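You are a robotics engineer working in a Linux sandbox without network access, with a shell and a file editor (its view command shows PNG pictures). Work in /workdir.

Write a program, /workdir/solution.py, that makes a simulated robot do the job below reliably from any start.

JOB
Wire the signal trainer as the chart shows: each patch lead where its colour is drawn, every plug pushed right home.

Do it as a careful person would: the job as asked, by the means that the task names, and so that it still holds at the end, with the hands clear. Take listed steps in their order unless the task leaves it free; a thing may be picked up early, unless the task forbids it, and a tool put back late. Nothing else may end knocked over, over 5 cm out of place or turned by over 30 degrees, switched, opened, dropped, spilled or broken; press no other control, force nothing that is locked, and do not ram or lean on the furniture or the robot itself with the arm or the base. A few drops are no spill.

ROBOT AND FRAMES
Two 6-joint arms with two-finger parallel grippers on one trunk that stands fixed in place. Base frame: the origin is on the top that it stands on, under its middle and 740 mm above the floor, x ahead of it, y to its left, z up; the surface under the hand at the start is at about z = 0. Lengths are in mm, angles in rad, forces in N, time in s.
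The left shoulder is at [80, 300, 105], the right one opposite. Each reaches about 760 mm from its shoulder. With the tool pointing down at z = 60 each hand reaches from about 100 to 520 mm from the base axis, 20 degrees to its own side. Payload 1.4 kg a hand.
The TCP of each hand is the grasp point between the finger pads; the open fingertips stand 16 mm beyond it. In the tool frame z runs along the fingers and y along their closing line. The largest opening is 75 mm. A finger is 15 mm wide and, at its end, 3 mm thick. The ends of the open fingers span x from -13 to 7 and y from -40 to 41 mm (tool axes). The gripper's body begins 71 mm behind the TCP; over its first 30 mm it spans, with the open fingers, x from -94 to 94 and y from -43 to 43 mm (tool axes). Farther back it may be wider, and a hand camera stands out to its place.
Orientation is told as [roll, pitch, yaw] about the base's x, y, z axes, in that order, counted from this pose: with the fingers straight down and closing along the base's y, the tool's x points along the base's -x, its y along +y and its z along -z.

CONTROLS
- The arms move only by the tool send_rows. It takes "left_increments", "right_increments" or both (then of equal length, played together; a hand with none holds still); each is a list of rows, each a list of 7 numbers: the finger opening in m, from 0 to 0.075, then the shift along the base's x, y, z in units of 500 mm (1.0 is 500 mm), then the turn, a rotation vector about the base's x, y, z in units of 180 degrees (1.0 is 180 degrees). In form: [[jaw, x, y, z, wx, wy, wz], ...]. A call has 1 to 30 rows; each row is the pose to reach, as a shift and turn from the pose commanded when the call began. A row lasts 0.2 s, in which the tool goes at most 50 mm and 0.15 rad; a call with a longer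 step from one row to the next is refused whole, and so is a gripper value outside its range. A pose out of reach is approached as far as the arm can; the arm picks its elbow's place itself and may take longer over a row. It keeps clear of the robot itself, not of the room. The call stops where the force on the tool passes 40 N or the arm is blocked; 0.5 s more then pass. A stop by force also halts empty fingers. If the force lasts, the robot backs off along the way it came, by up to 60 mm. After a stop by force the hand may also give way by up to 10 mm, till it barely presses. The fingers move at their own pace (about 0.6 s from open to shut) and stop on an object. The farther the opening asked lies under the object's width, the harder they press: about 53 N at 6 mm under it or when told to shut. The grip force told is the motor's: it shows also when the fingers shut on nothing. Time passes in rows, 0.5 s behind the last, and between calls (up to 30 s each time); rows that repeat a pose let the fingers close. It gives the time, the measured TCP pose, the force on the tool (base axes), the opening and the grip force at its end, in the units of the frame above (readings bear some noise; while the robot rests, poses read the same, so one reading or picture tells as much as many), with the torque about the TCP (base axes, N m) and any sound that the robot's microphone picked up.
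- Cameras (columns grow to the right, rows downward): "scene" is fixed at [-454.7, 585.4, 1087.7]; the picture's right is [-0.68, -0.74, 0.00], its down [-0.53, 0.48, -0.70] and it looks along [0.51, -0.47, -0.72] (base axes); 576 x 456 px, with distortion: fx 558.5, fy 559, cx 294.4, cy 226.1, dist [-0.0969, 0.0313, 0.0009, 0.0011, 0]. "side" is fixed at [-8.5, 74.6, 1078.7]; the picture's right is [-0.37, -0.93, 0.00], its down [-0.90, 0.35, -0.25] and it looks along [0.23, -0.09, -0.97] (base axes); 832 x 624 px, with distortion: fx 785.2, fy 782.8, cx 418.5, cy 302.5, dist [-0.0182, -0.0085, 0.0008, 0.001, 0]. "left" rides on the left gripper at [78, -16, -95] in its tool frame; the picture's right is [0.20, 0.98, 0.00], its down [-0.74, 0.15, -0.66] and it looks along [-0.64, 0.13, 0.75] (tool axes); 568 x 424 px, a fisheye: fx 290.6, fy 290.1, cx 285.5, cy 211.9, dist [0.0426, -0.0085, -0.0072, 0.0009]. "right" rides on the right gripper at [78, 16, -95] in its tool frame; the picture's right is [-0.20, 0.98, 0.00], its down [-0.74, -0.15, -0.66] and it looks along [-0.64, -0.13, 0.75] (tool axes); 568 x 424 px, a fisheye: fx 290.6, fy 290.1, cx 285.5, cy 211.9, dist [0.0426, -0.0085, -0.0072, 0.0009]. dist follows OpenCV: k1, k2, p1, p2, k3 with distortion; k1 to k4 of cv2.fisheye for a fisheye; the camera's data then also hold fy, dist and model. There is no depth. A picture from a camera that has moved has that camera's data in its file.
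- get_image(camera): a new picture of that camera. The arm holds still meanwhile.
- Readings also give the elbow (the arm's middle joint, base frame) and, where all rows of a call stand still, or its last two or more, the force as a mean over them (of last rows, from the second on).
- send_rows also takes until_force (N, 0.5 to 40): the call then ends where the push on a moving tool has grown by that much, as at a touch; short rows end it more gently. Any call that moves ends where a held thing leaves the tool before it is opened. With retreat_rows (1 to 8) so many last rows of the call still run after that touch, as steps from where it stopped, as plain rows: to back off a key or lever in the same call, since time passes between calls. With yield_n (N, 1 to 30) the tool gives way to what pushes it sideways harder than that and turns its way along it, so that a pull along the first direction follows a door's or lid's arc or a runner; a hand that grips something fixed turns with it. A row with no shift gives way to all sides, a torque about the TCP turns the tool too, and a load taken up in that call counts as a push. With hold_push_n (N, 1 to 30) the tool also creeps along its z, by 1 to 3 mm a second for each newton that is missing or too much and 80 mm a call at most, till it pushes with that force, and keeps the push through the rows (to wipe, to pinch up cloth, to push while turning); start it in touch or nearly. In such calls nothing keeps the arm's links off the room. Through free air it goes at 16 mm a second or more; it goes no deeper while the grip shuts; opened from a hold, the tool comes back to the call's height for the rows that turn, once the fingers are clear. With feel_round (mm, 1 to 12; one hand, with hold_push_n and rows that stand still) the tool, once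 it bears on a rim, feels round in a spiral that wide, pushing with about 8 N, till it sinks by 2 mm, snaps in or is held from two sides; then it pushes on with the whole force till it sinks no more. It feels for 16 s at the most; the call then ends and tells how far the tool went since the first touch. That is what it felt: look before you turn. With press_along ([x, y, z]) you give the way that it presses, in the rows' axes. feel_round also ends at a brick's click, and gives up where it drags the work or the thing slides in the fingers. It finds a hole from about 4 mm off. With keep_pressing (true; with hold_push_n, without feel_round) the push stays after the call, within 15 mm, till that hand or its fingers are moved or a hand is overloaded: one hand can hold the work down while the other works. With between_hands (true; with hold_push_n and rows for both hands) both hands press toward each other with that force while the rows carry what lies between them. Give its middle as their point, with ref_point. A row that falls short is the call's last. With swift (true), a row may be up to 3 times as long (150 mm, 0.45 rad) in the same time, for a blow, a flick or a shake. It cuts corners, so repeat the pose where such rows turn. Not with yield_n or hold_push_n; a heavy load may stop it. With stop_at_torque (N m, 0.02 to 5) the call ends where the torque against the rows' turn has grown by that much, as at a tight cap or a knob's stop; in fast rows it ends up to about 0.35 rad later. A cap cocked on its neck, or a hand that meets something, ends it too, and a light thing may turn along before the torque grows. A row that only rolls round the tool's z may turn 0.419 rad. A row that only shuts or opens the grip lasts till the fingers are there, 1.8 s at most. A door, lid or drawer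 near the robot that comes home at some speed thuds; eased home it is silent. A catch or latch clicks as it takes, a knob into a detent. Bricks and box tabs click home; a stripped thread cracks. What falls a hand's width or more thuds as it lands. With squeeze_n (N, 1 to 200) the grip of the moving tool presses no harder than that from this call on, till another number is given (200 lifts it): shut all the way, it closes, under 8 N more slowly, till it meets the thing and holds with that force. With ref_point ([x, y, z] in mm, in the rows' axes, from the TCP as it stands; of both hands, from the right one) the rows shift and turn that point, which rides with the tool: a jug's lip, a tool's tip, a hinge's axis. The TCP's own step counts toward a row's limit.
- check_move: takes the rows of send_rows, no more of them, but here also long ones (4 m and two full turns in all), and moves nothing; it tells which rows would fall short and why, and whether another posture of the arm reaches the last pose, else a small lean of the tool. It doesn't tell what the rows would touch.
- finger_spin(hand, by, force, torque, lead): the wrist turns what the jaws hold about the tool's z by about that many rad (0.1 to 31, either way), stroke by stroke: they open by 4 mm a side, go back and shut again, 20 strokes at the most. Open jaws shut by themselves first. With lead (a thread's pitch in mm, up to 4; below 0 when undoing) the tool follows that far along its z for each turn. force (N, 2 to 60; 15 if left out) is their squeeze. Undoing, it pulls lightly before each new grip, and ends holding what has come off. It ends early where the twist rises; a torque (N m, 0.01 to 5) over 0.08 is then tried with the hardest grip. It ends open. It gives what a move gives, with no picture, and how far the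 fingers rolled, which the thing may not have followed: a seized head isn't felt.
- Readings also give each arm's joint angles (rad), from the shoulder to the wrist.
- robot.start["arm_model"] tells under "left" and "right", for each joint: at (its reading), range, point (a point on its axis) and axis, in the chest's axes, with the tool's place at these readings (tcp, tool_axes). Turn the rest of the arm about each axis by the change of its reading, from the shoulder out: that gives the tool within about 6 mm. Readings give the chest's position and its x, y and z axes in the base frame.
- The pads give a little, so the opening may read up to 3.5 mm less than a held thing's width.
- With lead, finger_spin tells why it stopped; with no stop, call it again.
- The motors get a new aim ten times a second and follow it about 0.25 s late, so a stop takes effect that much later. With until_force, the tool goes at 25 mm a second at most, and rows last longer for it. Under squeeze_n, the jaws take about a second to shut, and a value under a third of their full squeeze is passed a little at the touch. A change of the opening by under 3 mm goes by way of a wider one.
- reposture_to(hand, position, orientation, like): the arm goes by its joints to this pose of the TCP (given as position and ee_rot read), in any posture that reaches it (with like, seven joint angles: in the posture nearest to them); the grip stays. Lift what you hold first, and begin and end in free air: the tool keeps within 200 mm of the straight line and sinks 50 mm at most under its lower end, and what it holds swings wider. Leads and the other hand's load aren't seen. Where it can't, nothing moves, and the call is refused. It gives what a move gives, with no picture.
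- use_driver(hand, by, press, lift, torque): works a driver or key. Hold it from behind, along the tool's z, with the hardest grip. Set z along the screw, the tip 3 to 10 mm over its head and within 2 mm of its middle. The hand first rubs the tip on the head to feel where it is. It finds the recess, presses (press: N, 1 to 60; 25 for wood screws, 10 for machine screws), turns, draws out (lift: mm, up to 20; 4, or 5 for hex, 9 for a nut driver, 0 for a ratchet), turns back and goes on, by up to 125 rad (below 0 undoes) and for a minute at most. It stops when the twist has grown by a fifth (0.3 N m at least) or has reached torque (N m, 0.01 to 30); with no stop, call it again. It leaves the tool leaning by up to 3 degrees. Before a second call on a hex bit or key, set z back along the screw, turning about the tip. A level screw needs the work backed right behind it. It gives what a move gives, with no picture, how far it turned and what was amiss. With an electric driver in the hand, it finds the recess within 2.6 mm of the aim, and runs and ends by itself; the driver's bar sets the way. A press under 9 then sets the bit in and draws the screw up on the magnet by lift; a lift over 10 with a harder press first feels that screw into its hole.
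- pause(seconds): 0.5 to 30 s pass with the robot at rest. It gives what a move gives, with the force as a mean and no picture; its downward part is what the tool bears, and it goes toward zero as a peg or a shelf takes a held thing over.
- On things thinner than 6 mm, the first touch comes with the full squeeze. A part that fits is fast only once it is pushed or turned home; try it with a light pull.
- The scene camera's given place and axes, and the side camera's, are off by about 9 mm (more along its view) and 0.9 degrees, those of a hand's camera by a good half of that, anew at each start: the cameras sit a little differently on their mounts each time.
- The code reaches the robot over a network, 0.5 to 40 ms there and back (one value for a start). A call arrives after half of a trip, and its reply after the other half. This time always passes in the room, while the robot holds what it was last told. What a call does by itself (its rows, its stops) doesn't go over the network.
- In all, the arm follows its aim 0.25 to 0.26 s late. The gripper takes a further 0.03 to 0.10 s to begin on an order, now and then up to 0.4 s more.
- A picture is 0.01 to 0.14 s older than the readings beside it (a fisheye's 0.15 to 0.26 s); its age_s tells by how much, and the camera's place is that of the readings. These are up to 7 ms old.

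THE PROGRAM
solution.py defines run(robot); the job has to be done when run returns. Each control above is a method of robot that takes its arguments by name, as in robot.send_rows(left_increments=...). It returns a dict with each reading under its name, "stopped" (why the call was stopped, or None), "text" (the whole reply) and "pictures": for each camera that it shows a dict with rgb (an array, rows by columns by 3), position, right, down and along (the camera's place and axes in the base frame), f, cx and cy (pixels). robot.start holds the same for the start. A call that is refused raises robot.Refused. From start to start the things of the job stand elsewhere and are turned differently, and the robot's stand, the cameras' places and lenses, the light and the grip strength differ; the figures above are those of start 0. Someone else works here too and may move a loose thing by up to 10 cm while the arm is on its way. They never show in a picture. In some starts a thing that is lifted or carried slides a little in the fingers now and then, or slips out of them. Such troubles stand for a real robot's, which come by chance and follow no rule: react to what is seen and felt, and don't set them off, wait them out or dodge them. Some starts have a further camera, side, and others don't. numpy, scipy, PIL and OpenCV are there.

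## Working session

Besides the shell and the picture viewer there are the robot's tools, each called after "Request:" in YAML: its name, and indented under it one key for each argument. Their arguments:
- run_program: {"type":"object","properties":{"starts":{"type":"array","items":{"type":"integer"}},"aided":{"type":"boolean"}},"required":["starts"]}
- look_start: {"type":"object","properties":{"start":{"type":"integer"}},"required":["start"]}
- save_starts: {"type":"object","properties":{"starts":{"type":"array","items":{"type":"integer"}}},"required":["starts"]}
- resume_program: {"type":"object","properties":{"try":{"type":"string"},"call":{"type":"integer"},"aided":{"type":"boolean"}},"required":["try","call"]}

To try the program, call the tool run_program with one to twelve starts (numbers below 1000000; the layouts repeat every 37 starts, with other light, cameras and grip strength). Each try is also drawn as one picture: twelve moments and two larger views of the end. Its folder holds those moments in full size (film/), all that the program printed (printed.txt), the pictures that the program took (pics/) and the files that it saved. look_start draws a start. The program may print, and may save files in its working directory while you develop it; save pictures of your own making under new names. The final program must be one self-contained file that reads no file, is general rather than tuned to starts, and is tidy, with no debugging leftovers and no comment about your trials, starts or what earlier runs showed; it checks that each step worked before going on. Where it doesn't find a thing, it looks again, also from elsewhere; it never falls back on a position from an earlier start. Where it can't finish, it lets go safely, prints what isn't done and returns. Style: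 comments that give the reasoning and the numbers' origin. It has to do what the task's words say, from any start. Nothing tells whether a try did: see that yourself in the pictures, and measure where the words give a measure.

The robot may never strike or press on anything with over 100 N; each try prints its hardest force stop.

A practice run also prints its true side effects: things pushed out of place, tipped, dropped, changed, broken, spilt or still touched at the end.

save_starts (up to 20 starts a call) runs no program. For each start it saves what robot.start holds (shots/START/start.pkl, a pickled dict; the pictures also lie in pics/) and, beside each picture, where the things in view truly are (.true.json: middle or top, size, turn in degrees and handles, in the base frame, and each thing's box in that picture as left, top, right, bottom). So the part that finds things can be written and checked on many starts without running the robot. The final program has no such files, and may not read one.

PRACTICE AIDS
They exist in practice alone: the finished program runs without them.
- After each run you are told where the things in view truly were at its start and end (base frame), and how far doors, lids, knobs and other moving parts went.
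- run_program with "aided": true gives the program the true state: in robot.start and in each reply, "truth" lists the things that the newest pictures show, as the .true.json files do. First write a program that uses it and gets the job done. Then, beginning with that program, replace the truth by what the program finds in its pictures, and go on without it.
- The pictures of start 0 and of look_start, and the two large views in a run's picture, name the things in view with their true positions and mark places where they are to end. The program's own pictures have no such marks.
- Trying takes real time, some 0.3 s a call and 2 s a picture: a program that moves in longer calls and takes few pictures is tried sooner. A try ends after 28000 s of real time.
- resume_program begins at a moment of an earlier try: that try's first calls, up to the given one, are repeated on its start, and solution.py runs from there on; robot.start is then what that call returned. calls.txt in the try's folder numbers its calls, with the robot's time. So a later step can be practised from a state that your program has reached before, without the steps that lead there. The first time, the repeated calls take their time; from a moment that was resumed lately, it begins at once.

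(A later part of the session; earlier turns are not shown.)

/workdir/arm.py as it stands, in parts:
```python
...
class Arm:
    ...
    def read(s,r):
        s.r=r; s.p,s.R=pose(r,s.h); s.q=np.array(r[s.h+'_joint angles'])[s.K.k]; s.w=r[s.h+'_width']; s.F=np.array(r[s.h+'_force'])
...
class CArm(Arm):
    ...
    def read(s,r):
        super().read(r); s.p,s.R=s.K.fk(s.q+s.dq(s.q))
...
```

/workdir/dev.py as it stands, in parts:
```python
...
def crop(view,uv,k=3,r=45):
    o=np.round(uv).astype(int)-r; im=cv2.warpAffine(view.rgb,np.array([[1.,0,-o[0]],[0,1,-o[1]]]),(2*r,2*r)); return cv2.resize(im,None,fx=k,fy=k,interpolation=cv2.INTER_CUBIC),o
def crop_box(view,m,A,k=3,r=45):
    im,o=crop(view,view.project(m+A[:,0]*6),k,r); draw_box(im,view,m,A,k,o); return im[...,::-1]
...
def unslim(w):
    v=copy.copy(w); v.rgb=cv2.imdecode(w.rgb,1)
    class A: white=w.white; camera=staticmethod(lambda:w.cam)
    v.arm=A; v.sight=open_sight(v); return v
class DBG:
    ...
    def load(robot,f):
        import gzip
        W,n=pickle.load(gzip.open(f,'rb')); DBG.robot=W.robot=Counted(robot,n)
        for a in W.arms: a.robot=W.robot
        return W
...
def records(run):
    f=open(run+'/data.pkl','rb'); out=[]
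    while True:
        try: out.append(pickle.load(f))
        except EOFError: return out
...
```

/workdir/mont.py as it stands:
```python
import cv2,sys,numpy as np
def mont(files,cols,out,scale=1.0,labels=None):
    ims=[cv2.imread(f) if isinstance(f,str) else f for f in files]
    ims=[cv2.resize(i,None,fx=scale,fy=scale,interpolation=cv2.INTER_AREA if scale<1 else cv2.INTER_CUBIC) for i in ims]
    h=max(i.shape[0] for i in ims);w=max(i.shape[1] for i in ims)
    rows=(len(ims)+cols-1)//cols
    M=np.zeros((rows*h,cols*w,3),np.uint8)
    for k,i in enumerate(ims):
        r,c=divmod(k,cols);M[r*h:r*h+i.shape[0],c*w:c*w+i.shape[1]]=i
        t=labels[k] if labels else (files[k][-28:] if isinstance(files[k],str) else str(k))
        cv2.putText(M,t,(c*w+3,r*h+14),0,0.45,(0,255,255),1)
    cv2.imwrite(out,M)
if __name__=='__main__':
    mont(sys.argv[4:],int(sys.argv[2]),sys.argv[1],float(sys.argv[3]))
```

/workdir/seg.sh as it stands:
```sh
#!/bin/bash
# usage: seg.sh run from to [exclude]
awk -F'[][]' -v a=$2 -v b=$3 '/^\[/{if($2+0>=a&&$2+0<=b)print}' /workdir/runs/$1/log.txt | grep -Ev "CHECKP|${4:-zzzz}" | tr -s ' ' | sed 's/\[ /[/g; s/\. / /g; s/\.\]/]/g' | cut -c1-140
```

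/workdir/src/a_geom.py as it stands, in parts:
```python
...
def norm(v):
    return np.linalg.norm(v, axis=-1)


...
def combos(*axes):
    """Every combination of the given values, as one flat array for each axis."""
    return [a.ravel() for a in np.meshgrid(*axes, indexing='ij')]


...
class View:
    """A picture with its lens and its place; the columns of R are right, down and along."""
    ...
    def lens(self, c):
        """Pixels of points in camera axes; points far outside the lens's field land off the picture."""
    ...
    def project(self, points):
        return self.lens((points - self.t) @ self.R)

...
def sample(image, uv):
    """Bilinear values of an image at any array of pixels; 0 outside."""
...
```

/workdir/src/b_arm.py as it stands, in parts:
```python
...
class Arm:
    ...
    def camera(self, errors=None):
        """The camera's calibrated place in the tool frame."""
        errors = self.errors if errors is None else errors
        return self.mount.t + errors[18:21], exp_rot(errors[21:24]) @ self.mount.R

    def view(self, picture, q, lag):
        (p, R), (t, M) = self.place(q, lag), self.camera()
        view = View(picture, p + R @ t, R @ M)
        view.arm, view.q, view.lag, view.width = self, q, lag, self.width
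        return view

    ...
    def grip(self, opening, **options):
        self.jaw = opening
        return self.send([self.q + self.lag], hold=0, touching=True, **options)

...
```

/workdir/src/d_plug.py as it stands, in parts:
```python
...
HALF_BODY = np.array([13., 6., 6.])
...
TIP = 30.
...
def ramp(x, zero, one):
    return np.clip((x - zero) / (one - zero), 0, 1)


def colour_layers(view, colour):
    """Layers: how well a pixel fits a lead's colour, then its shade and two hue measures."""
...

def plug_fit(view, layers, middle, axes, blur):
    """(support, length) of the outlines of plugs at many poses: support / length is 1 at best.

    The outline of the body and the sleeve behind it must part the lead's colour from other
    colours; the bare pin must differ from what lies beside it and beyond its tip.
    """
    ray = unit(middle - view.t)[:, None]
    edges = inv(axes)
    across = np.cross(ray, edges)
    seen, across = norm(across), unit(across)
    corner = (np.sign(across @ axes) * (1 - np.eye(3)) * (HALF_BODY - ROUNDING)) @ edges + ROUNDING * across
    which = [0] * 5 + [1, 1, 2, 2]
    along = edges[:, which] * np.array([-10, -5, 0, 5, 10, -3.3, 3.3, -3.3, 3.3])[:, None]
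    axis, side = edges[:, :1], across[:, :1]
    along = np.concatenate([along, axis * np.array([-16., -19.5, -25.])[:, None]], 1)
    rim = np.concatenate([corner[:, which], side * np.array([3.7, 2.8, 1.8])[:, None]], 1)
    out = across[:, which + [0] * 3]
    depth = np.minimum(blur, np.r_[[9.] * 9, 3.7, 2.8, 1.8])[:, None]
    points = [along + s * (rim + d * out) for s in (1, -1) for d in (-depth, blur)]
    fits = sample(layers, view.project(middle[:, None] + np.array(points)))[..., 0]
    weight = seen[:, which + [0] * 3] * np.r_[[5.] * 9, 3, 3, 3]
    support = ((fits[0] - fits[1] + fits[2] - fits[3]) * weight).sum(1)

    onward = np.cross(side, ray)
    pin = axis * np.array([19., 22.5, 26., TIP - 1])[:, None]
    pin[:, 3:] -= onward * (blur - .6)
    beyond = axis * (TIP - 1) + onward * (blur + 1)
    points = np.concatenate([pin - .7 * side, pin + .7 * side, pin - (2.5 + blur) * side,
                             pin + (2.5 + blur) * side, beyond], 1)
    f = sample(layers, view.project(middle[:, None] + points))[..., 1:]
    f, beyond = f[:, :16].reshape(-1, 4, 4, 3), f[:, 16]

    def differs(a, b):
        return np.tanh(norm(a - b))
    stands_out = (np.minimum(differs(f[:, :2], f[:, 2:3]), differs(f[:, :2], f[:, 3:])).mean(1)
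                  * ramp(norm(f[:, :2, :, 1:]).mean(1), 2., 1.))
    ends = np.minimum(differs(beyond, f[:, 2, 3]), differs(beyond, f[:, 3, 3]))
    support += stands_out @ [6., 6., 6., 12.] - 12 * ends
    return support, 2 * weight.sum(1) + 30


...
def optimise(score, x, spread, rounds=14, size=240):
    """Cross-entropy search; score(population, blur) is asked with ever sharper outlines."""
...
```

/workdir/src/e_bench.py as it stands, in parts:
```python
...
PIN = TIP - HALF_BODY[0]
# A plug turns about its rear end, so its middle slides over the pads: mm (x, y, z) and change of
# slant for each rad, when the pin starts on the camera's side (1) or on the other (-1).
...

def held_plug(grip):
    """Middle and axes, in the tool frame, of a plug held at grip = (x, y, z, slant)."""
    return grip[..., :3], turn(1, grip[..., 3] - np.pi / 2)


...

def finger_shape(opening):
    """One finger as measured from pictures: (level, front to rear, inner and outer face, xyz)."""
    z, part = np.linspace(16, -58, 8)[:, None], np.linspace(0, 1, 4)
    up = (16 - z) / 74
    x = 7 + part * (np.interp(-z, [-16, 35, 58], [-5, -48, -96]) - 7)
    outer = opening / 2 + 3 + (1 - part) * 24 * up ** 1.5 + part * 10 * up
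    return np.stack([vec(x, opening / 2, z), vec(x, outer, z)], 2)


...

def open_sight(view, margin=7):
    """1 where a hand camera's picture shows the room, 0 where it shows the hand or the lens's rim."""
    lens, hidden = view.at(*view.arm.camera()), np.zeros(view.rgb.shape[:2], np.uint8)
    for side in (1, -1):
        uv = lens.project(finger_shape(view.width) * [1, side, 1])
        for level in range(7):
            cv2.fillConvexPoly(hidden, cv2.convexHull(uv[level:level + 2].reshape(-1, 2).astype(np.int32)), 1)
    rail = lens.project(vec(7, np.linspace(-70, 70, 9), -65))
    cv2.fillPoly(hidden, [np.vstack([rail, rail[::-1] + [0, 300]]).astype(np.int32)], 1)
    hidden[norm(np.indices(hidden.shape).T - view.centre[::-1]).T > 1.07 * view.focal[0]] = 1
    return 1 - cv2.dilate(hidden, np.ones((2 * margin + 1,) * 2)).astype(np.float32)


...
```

View /workdir/v/a.png

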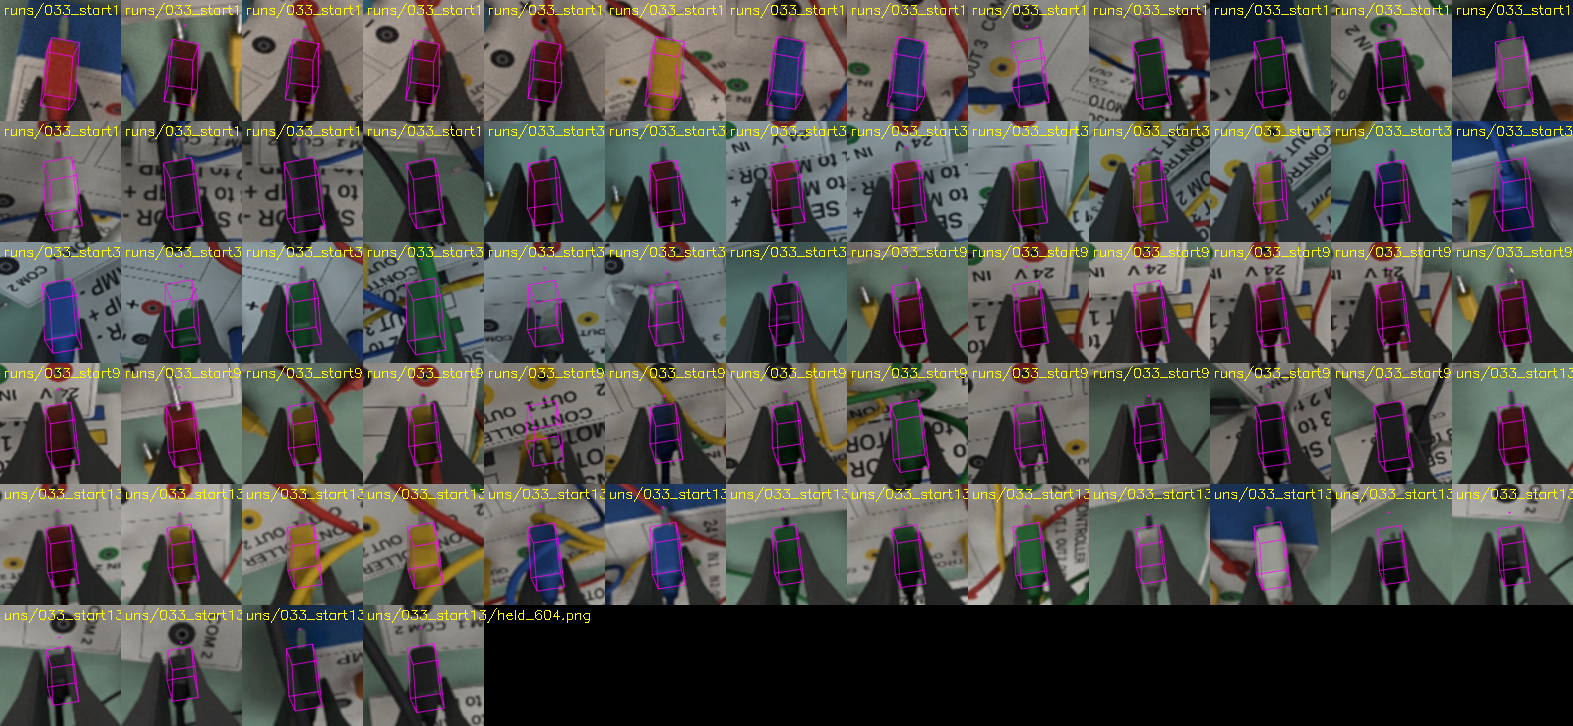

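```bash
cd /workdir && cp -r src src_033 && python3 - <<'E'
f='src/d_plug.py'; s=open(f).read()
s=s.replace('''def plug_fit(view, layers, middle, axes, blur):''','''def plug_fit(view, layers, middle, axes, blur, shows=lambda points: 1.):''')
s=s.replace('''    colours; the bare pin must differ from what lies beside it and beyond its tip.
    """''','''    colours; the bare pin must differ from what lies beside it and beyond its tip. Only what
    `shows` past the fingers counts.
    """''')
s=s.replace('''    points = [along + s * (rim + d * out) for s in (1, -1) for d in (-depth, blur)]
    fits = sample(layers, view.project(middle[:, None] + np.array(points)))[..., 0]
    weight = seen[:, which + [0] * 3] * np.r_[[5.] * 9, 3, 3, 3]
    support = ((fits[0] - fits[1] + fits[2] - fits[3]) * weight).sum(1)
''','''    points = middle[:, None] + np.array([[along + s * (rim + d * out) for s in (1, -1)] for d in (-depth, blur)])
    inside, outside = sample(layers, view.project(points))[..., 0]
    weight = seen[:, which + [0] * 3] * np.r_[[5.] * 9, 3, 3, 3] * shows(points[0]) * np.ones_like(inside)
    # An end that faces the camera, with the sleeve on it, has no outline there.
    support, length = ((inside - outside) * weight).sum((0, 2)), weight.sum((0, 2))
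''')
s=s.replace('''    support += stands_out @ [6., 6., 6., 12.] - 12 * ends
    return support, 2 * weight.sum(1) + 30
''','''    # Seen from behind, the body hides the pin's root, or all of it.
    clear = (np.array([19., 22.5, 26., TIP - 1]) - HALF_BODY[0]) * seen[:, :1] - 6 * (ray * axis).sum(-1)
    weight = np.array([6., 6., 6., 12.]) * ramp(clear, 0, 1.5) * shows(middle[:, None] + pin)
    return support + (stands_out * weight).sum(1) - ends * weight[:, 3], length + weight.sum(1)
''').replace('''    # An end that faces the camera, with the sleeve on it, has no outline there.
''','')
open(f,'w').write(s)

f='src/e_bench.py'; s=open(f).read()
a=s.index('# A plug turns about its rear end'); b=s.index('def held_plug')
s=s[:a]+'''GRIP_BACK = 5.                      # gripped so far behind its middle, a plug ends well between the pads


'''+s[b:]
a=s.index('def finger_shape'); b=s.index('def open_sight')
s=s[:a]+'''def turned(grip, slant):
    """The grips after turning to these slants; the plug turns about a point 10 mm behind its middle."""
    return np.c_[grip[:3] + 10 * vec(np.sin(slant) - np.sin(grip[3]), 0, np.cos(slant) - np.cos(grip[3])), slant]


def finger_rear(z):
    return np.interp(-z, [-16, 35, 58], [-5, -48, -96])


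def finger_shape(opening):
    """One finger as measured from pictures: (level, front and rear, inner and outer face, xyz)."""
    z = np.linspace(16, -58, 11)[:, None]
    up = (16 - z) / 74
    x = np.c_[7 + 0 * z, finger_rear(z)]
    return np.stack([vec(x, opening / 2, z), vec(x, opening / 2 + 3 + np.c_[24 * up ** 1.5, 10 * up], z)], 2)


def past_fingers(eye, points, opening):
    """1 for points (tool frame) that the hand's camera sees past the nearer finger, 0 for others."""
    part = np.maximum((np.sign(eye[1]) * opening / 2 - points[..., 1]) / (eye[1] - points[..., 1]), 0)
    x, _, z = np.moveaxis(points + part[..., None] * (eye - points), -1, 0)
    return ramp(np.maximum(x - 7, z - 16), -1, 1)


def hand_spheres(opening, camera):
    """The hand as spheres (x, y, z, radius); their margin grows with the distance from the fingertips."""
    spheres = []
    for front, rear in finger_shape(opening)[:, :, 1]:
        ring, radius = [front, rear, rear * [1, -1, 1], front * [1, -1, 1], front], (16 - front[2]) / 12
        for a, b in zip(ring, ring[1:]):
            spheres += [(*point, radius) for point in np.linspace(a, b, int(norm(b - a) / (7 + 2 * radius)) + 2)[1:]]
    spheres += [(x, y, z, 14) for x in (-88, -44, 0) for y in (-38, 0, 38) for z in (-72, -95)]
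    spheres += [(-44, 0, -130, 40), (*camera + [4, 0, -5], 25)]
    spheres += [(x, camera[1] * x / 80, -101, 12) for x in (25, 45, 65)]
    return np.array(spheres)


def tip_drop(R, opening):
    """How far the lowest corner of the fingertips lies under the TCP."""
    return -(R[..., 2, :] @ vec(*combos([-5, 7], [-3 - opening / 2, 3 + opening / 2], 16)).T).min(-1)


'''+s[b:]
s=s.replace("for level in range(7):","for level in range(len(uv) - 1):")
open(f,'w').write(s)
E
cat > t17.py <<'E'
from dev import *
import sys
def fit(lens,layers,grip,width,doubt=np.array([3,.7,3,7*DEG])):
    shows=lambda P:past_fingers(lens.t,P,12.)
    out=[]
    for guess in np.vstack([grip,turned(grip,np.arange(-60,91,25)*DEG)]):
        def score(x,blur):
            support,length=plug_fit(lens,layers,*held_plug(x),blur,shows)
            return support-.2*length-2*(((x-guess)/doubt)**2).sum(-1)
        x=optimise(score,guess,1.3*doubt,size=300)
        s,l=plug_fit(lens,layers,*held_plug(x[None]),1.5,shows)
        out.append((score(x[None],1.5)[0],s[0]/l[0],x))
    return out
ims=[];L=[]
for s in sys.argv[1:]:
    R=records(f'runs/033_start{s}'); V={r[0]:r[2] for r in R if r[1]=='view'}; last=None
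    for r in R:
        if r[1]!='held': continue
        n,_,c,before,g,T=r
        first=last is None or n-last>25 or abs(before[1])<1e-9; last=n
        if not first: continue
        v=unslim(V[n]); lens=v.at(*V[n].cam); o=fit(lens,colour_layers(v,c),before,11.)
        b=max(o,key=lambda t:t[0])
        print(s,n,c[:3],'old %.0f new %s %.0f q%.2f'%(g[3]/DEG,b[2][:3],b[2][3]/DEG,b[1]),'T',None if T is None else round(T[3]/DEG),[int(t[0]) for t in o])
        ims.append(crop_box(lens,*held_plug(b[2]),2,42).copy()); L.append(f'{s}:{n}')
mont(ims,9,'v/a.png',1,labels=L)
E
python3 t17.py 1 3 9 13
```

```text
1 65 red old 29 new [10.   0.3 14.4] 31 q0.91 T 26 [75, 20, 6, 24, 75, 77, 25, 9]
1 96 red old 13 new [-8.6 -0.5 22.2] -0 q0.68 T 6 [28, 5, 7, 32, 28, 4, 8, 10]
1 160 yel old 27 new [10.7 -0.1 14.1] 27 q0.90 T 25 [77, 20, 9, 23, 77, 75, 27, 14]
1 215 blu old 18 new [ 5.3  0.5 12.7] -1 q0.46 T 13 [18, 12, 8, 20, 18, 12, 7, 1]
1 271 blu old 14 new [ 2.8 -0.4 13.1] -34 q0.79 T -29 [0, 18, 24, 12, 0, -1, -7, -12]
1 387 gre old 33 new [ 8.8 -0.1 12.6] 34 q0.73 T 30 [56, 17, 6, 13, 50, 57, 21, 15]
1 428 gre old 20 new [ 0.8 -0.6  7.7] 18 q0.77 T 17 [38, 13, 12, 32, 38, 14, 3, 4]
1 451 gre old 15 new [-8.1  0.2 17.4] 15 q0.60 T 10 [31, -1, 4, 19, 31, 10, 27, 22]
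1 488 whi old 21 new [ 8.6 -0.1 11.8] 21 q0.66 T 18 [49, 9, 0, 18, 49, 32, 2, -5]
1 553 bla old 24 new [ 8.6  0.5 12.6] 24 q0.47 T None [25, -4, 0, -2, 25, 19, -6, -11]
1 596 bla old 24 new [ 6.5 -0.  15. ] 26 q0.55 T None [34, 0, 0, -4, 34, 25, 4, 4]
3 37 red old 7 new [-12.8  -0.   13.9] 2 q0.75 T 6 [14, 8, 5, 24, 14, 0, -3, -3]
3 66 red old 16 new [-10.5   0.6  18.2] 17 q0.64 T 7 [36, 11, 5, 26, 36, 8, 0, 0]
3 118 yel old 11 new [-11.8  -0.2  14.3] 14 q0.71 T 10 [30, 4, 1, 20, 30, 3, 4, -2]
3 159 yel old 8 new [-16.4  -0.1  18.3] -5 q0.64 T 9 [3, 10, 1, 24, 3, -3, 1, 4]
3 215 blu old 5 new [-11.3  -0.2  17.1] 3 q0.63 T 2 [23, 6, 0, 24, 23, 7, -6, -2]
3 245 blu old 11 new [ 1.7 -0.5  8.9] -30 q0.53 T -86 [0, 5, 11, 5, 0, -8, -6, -7]
3 266 blu old 24 new [ 8.2 -0.6 12. ] 24 q0.79 T 25 [63, 20, 5, 21, 63, 53, 10, 16]
3 292 gre old 14 new [-15.4   0.   15.2] -64 q0.45 T 19 [-5, 8, 6, 0, -5, -6, -5, 4]
3 328 gre old 8 new [-11.2  -0.2  15.7] -8 q0.48 T 7 [-5, 6, 0, 14, -5, 3, 0, 0]
3 358 gre old 25 new [ 7.3 -0.5  9.2] 24 q0.80 T 26 [58, 18, 7, 21, 58, 45, 17, 17]
3 387 whi old 13 new [-12.8   0.2  20.3] -14 q0.45 T 24 [-7, 8, 1, 14, -7, -6, -8, -6]
3 421 whi old 8 new [-10.8  -0.1  20.7] -0 q0.43 T 3 [12, -1, 0, 14, 12, -8, -5, -10]
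3 511 bla old 4 new [-11.8   0.2  21.2] -10 q0.61 T None [21, 1, 0, 26, 21, 0, -20, -18]
9 35 red old 15 new [-13.3   0.7  16.4] -8 q0.64 T 15 [10, 10, 12, 24, 10, 3, 8, 11]
9 125 red old 15 new [-13.7   0.4  14.4] -0 q0.67 T 8 [20, 6, 3, 23, 20, 0, 6, 3]
9 213 red old 18 new [ 4.9 -0.3 11.6] 88 q0.77 T 94 [30, 1, 1, 7, 30, 43, 53, 61]
9 263 yel old 7 new [-12.8  -0.1  15.9] 1 q0.63 T 10 [12, 6, 0, 23, 12, -2, 13, 12]
9 310 yel old 10 new [ 3.2  0.1 13.1] -36 q0.21 T -112 [-17, -6, 0, -6, -17, -25, -15, -21]
9 382 blu old 8 new [-13.8  -0.1  20.9] -2 q0.75 T -5 [25, 7, 9, 35, 32, -3, 13, 6]
9 427 gre old 11 new [-3.1 -1.1 14.3] 35 q0.42 T 8 [16, 7, 6, 14, 16, 19, 7, 12]
9 459 gre old 21 new [4.4 0.1 7.5] 21 q0.81 T 18 [48, 21, 13, 34, 48, 19, 0, 0]
9 494 whi old 5 new [-9.5  0.2 19.8] 1 q0.62 T 2 [21, 3, 1, 25, 21, 3, -1, -3]
9 558 bla old 0 new [-16.5  -0.1  20.3] -1 q0.56 T None [3, 2, 4, 20, 3, -20, -16, -1]
9 595 bla old 32 new [ 6.1  0.2 11.8] 33 q0.52 T None [28, 12, 4, 10, 22, 28, 3, 0]
13 36 red old 11 new [-11.9   0.1  16.6] 15 q0.78 T 11 [39, 12, 9, 32, 39, 10, 16, 12]
13 151 yel old 7 new [-10.    0.3  17.8] 8 q0.73 T 6 [34, 7, 9, 33, 34, 15, 20, 21]
13 178 yel old 10 new [ 7.9 -0.  11.3] 10 q0.77 T 8 [57, 19, 13, 39, 57, 23, 15, 9]
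13 257 blu old 23 new [ 9.3  0.1 12.6] 23 q0.81 T 25 [71, 24, 12, 29, 67, 68, 32, 31]
13 316 blu old 18 new [ 3.6  0.  12. ] 18 q0.85 T 15 [67, 25, 14, 47, 67, 38, 15, 20]
13 348 gre old 18 new [-8.9 -0.1 18.8] 18 q0.60 T 16 [36, 5, 6, 8, 36, 33, 29, 18]
13 392 gre old 20 new [ 2.2 -0.1 11.4] 20 q0.81 T 17 [57, 16, 17, 32, 57, 31, 4, 6]
13 429 whi old 7 new [-13.1  -0.2  18.6] 7 q0.41 T 6 [10, -9, -7, 6, 10, -13, -11, -13]
13 466 whi old 17 new [ 8.1  0.2 10.6] 17 q0.72 T 18 [53, 13, 6, 34, 53, 20, 0, 0]
13 496 bla old 13 new [-18.2   0.2  21.5] -4 q0.44 T None [-7, 4, 5, 13, -7, -14, -19, -6]
13 590 bla old 19 new [16.9 -0.6  0.8] 101 q0.35 T None [5, 0, 0, -9, 5, -15, -8, 7]
```

View /workdir/v/a.png

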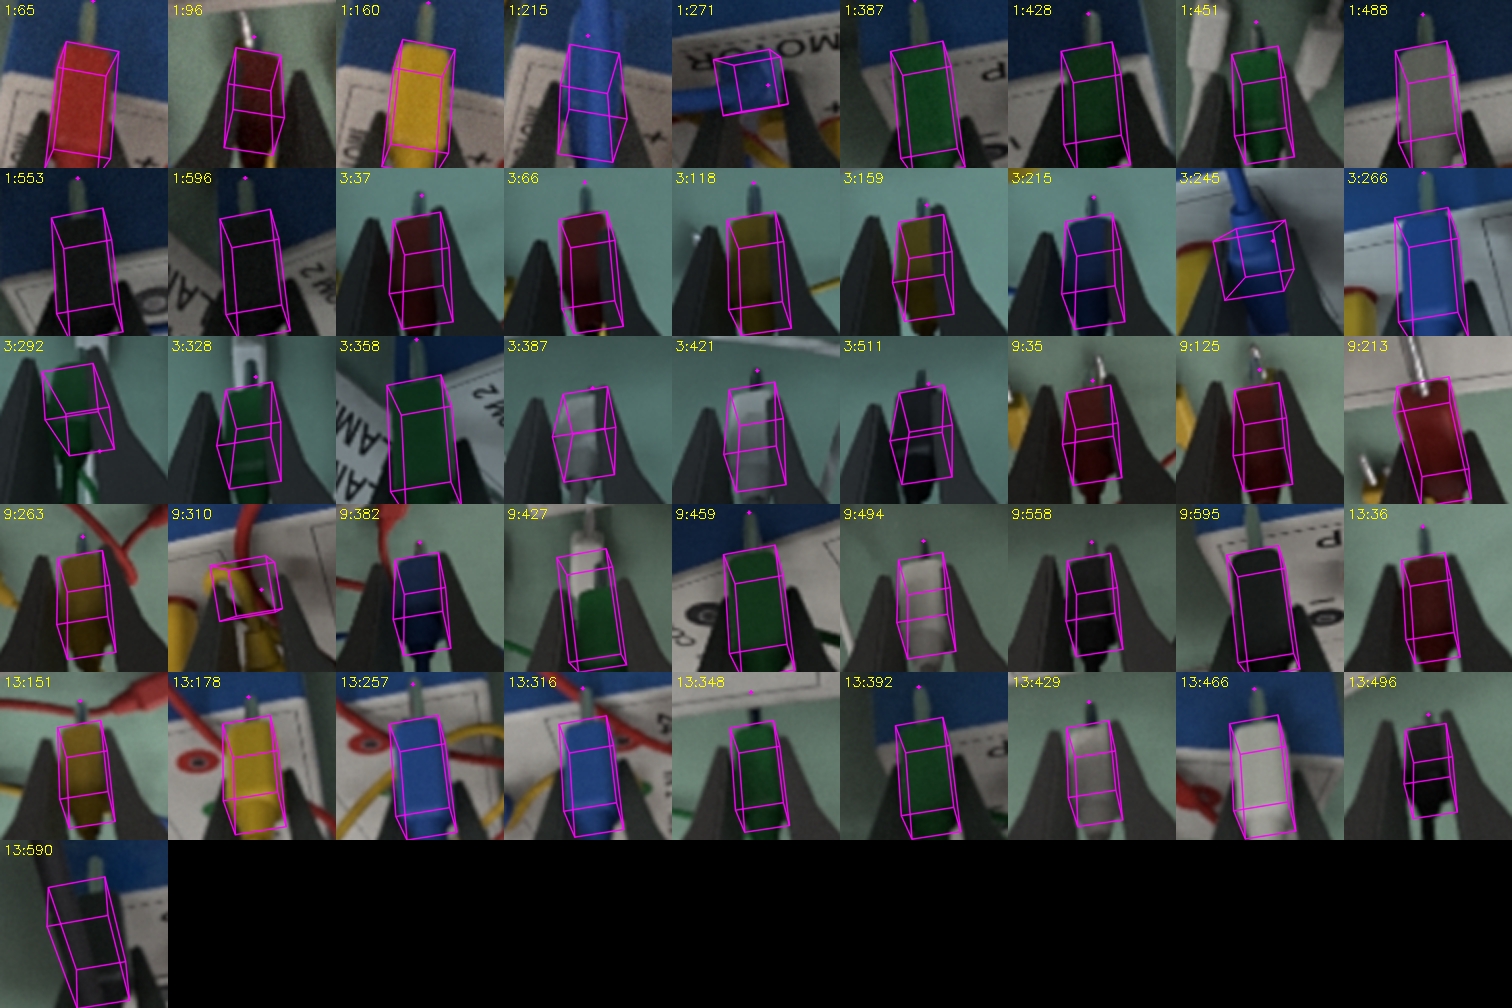

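```bash
cd /workdir && X="plans|plugs|gripped"; ./seg.sh 033_start3 232 247 $X;  ./seg.sh 033_start9 202 213 $X; ./seg.sh 033_start9 303 312 $X; ./seg.sh 033_start13 334 352 $X; ./seg.sh 033_start1 418 429 $X; python3 - <<'E'
from dev import *
ims=[];L=[]
for s,n in[(3,232),(3,245),(9,202),(9,213),(9,310),(13,348)]:
    V={r[0]:r[2] for r in records(f'runs/033_start{s}') if r[1]=='view'}
    ims.append(cv2.imdecode(V[n].rgb,1)[...,::-1].copy()); L.append(f'{s}:{n}')
mont(ims,3,'v/a.png',.9,labels=L)
E
```

```text
[232] == PLAN blue 6 right cost 6.53 slant -70.06 at [40.2 196 6 ]
[232] travel right way 2 spare 0 to [398.2 -167.9 46.7]
[235] down [-0.3 -1.2 -4.1] [1.6 -0.6 8.5]
[240] travel right way 1 spare 0 to [332.2 -181.2 68.4]
[243] pivot 4.05 short -17.53 13.07 11.8 4.8
[244] right hand out of reach, approached as far as the arm can row 1 (row 1: joint 6 at its end (1 is at the shoulder); short by 8.0 mm and
[244] pivoted at [-31.6 144.1 82.9] wound, spare [168.6 164.1]
[245] held [11.4 0 12.7] 15 -> [3.9 -0.3 9.2] 11 q 0.32 w 11.8 truth [-4.7 1.7 11.6] -86
[246] travel right way 1 spare 0 to [372.4 -448.6 110.8]
[247] right hand out of reach, approached as far as the arm can row 3 (row 3: joint 4 at its end (1 is at the shoulder); short by 13.0 mm an
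[247] SETBACK the right arm was held up on its way
[202] == PLAN red 10 right cost 1.22 slant 59.95 at [-158 149.1 7.8]
[202] travel right way 2 spare 0 to [310.3 -186.2 46.8]
[205] down [0 -0.7 -0.2] [-0.8 2.5 7.7]
[208] travel right way 2 spare 0 to [356 -169.9 73.5]
[211] pivot 3.65 short -20.03 0.9 11.8 7.2
[212] pivoted at [-112 142.2 84 ] wound, spare [-115.2 134.4]
[213] held [-5.3 0 18 ] 15 -> [-0.1 -1.6 20.7] 18 q 0.63 w 11.8 truth [8.6 0.8 9.7] 94
[304] travel right way 2 spare 0 to [436.4 -171.2 74.2]
[308] pivot 3.47 short -16.04 8.56 11.5 5.4
[309] pivoted at [-31.6 145.5 82.7] wound, spare [122.3 203.5]
[310] held [10.1 0 13.1] 15 -> [13.4 0.1 13.5] 10 q 0.06 w 11.5 truth [-27.1 -0.1 5.2] -112
[311] travel right way 4 spare 0 to [478.8 -327 116.6]
[312] hover [-1.6 -0.3 -5.9] side 176.33 wound, spare [-44.3 124.5]
[334] == PLAN green 11 right cost 3.93 slant 84.85 at [-112.6 -217.2 6.4]
[334] travel right way 1 spare 0 to [277.2 -616 47.3]
[337] down [-0.4 -0.4 -1.7] [3.6 -2.6 7.6]
[340] travel right way 1 spare 0 to [331.2 -566 71.3]
[343] pivot 3.47 short 7.05 12.15 11.7 7.6
[344] pivot 4.67 short 5.09 12.0 11.7 6.8
[345] pivot 5.79 short 3.25 12.03 11.7 7.0
[346] pivot 6.5 short 2.02 12.17 11.7 6.8
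[347] pivoted at [-58.4 -139.2 85.4] wound, spare [-3.6 275 ]
[348] held [-8.2 0 19.9] 15 -> [-9.8 -0.6 19.8] 18 q 0.64 w 11.7 truth [-7.9 -0.1 17.6] 16
[349] travel right way 1 spare 0 to [311.1 -413.7 116.7]
[350] heard pop
[350] hover [1.7 -4 11.1] side 178.05 wound, spare [-88.9 275 ]
[351] held [-9.8 -0.6 19.8] 18 -> [-10.9 0.3 20.5] 19 q 0.54 w 10.9 truth [-5.6 -1.8 15.9] 16
[351] sight 11 tip-hole [2.8 -1.8 30.5] mouth-kin [0.7 0.4 0.5]
[418] == PLAN green 2 right cost 1.49 slant -43.43 at [-182.3 -73.2 16.6]
[418] travel right way 1 spare 0 to [233.8 -128.2 59.1]
[421] down [-0.1 -0.3 -8.4] [0.9 0 4 ]
[424] travel right way 2 spare 0 to [299.5 -227.5 75.8]
[426] pivot 3.16 short 0.33 0.5 12.0 6.1
[427] pivoted at [-112 -148 83.5] wound, spare [162.8 72.4]
[428] held [8.1 0 14.8] 15 -> [-0.7 -0.8 9.7] 20 q 0.75 w 11.8 truth [2.8 1.8 8.2] 17
[429] travel right way 15 spare -15 to [411.9 -2 109.9]
[429] SETBACK no clear way for the right arm
```

View /workdir/v/a.png

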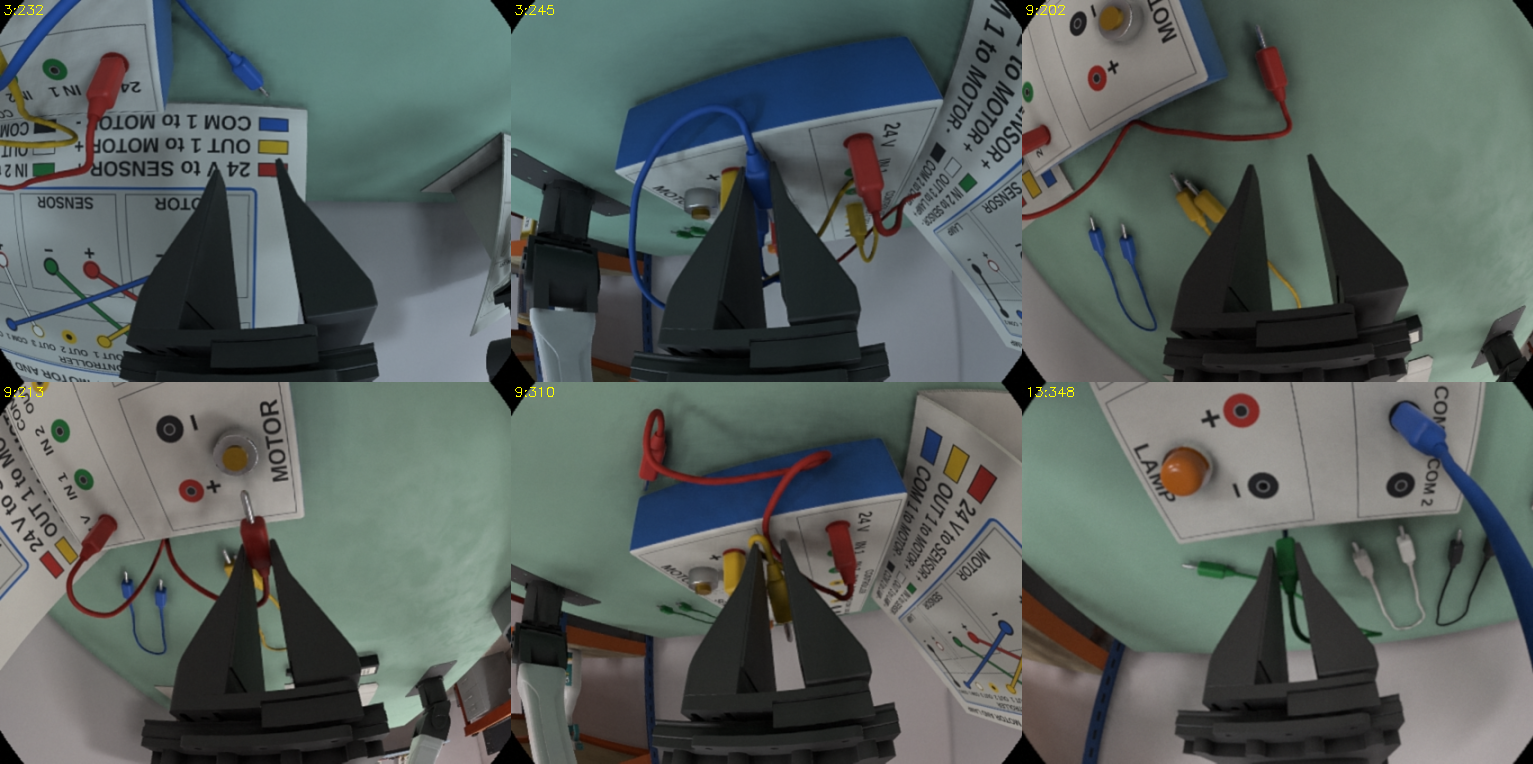

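```bash
cd /workdir && python3 - <<'E'
import cv2,glob
from mont import mont
ims=[]
import pickle,numpy as np
for s in (0,3,10):
    st=pickle.load(open(f'shots/{s}/start.pkl','rb'))
    from dev import *
    for cam in('side','scene'):
        v=View(st['pictures'][cam]); uv=v.project(np.array(st['pictures']['left' if cam=='scene' else 'right']['position'])+[30,0,0])
        im,o=crop(v,uv,5 if cam=='scene' else 3,45 if cam=='scene' else 75); ims.append(cv2.convertScaleAbs(im[...,::-1],alpha=1.8))
mont(ims,3,'v/a.png',1)
E
```

```text
(no output)
```

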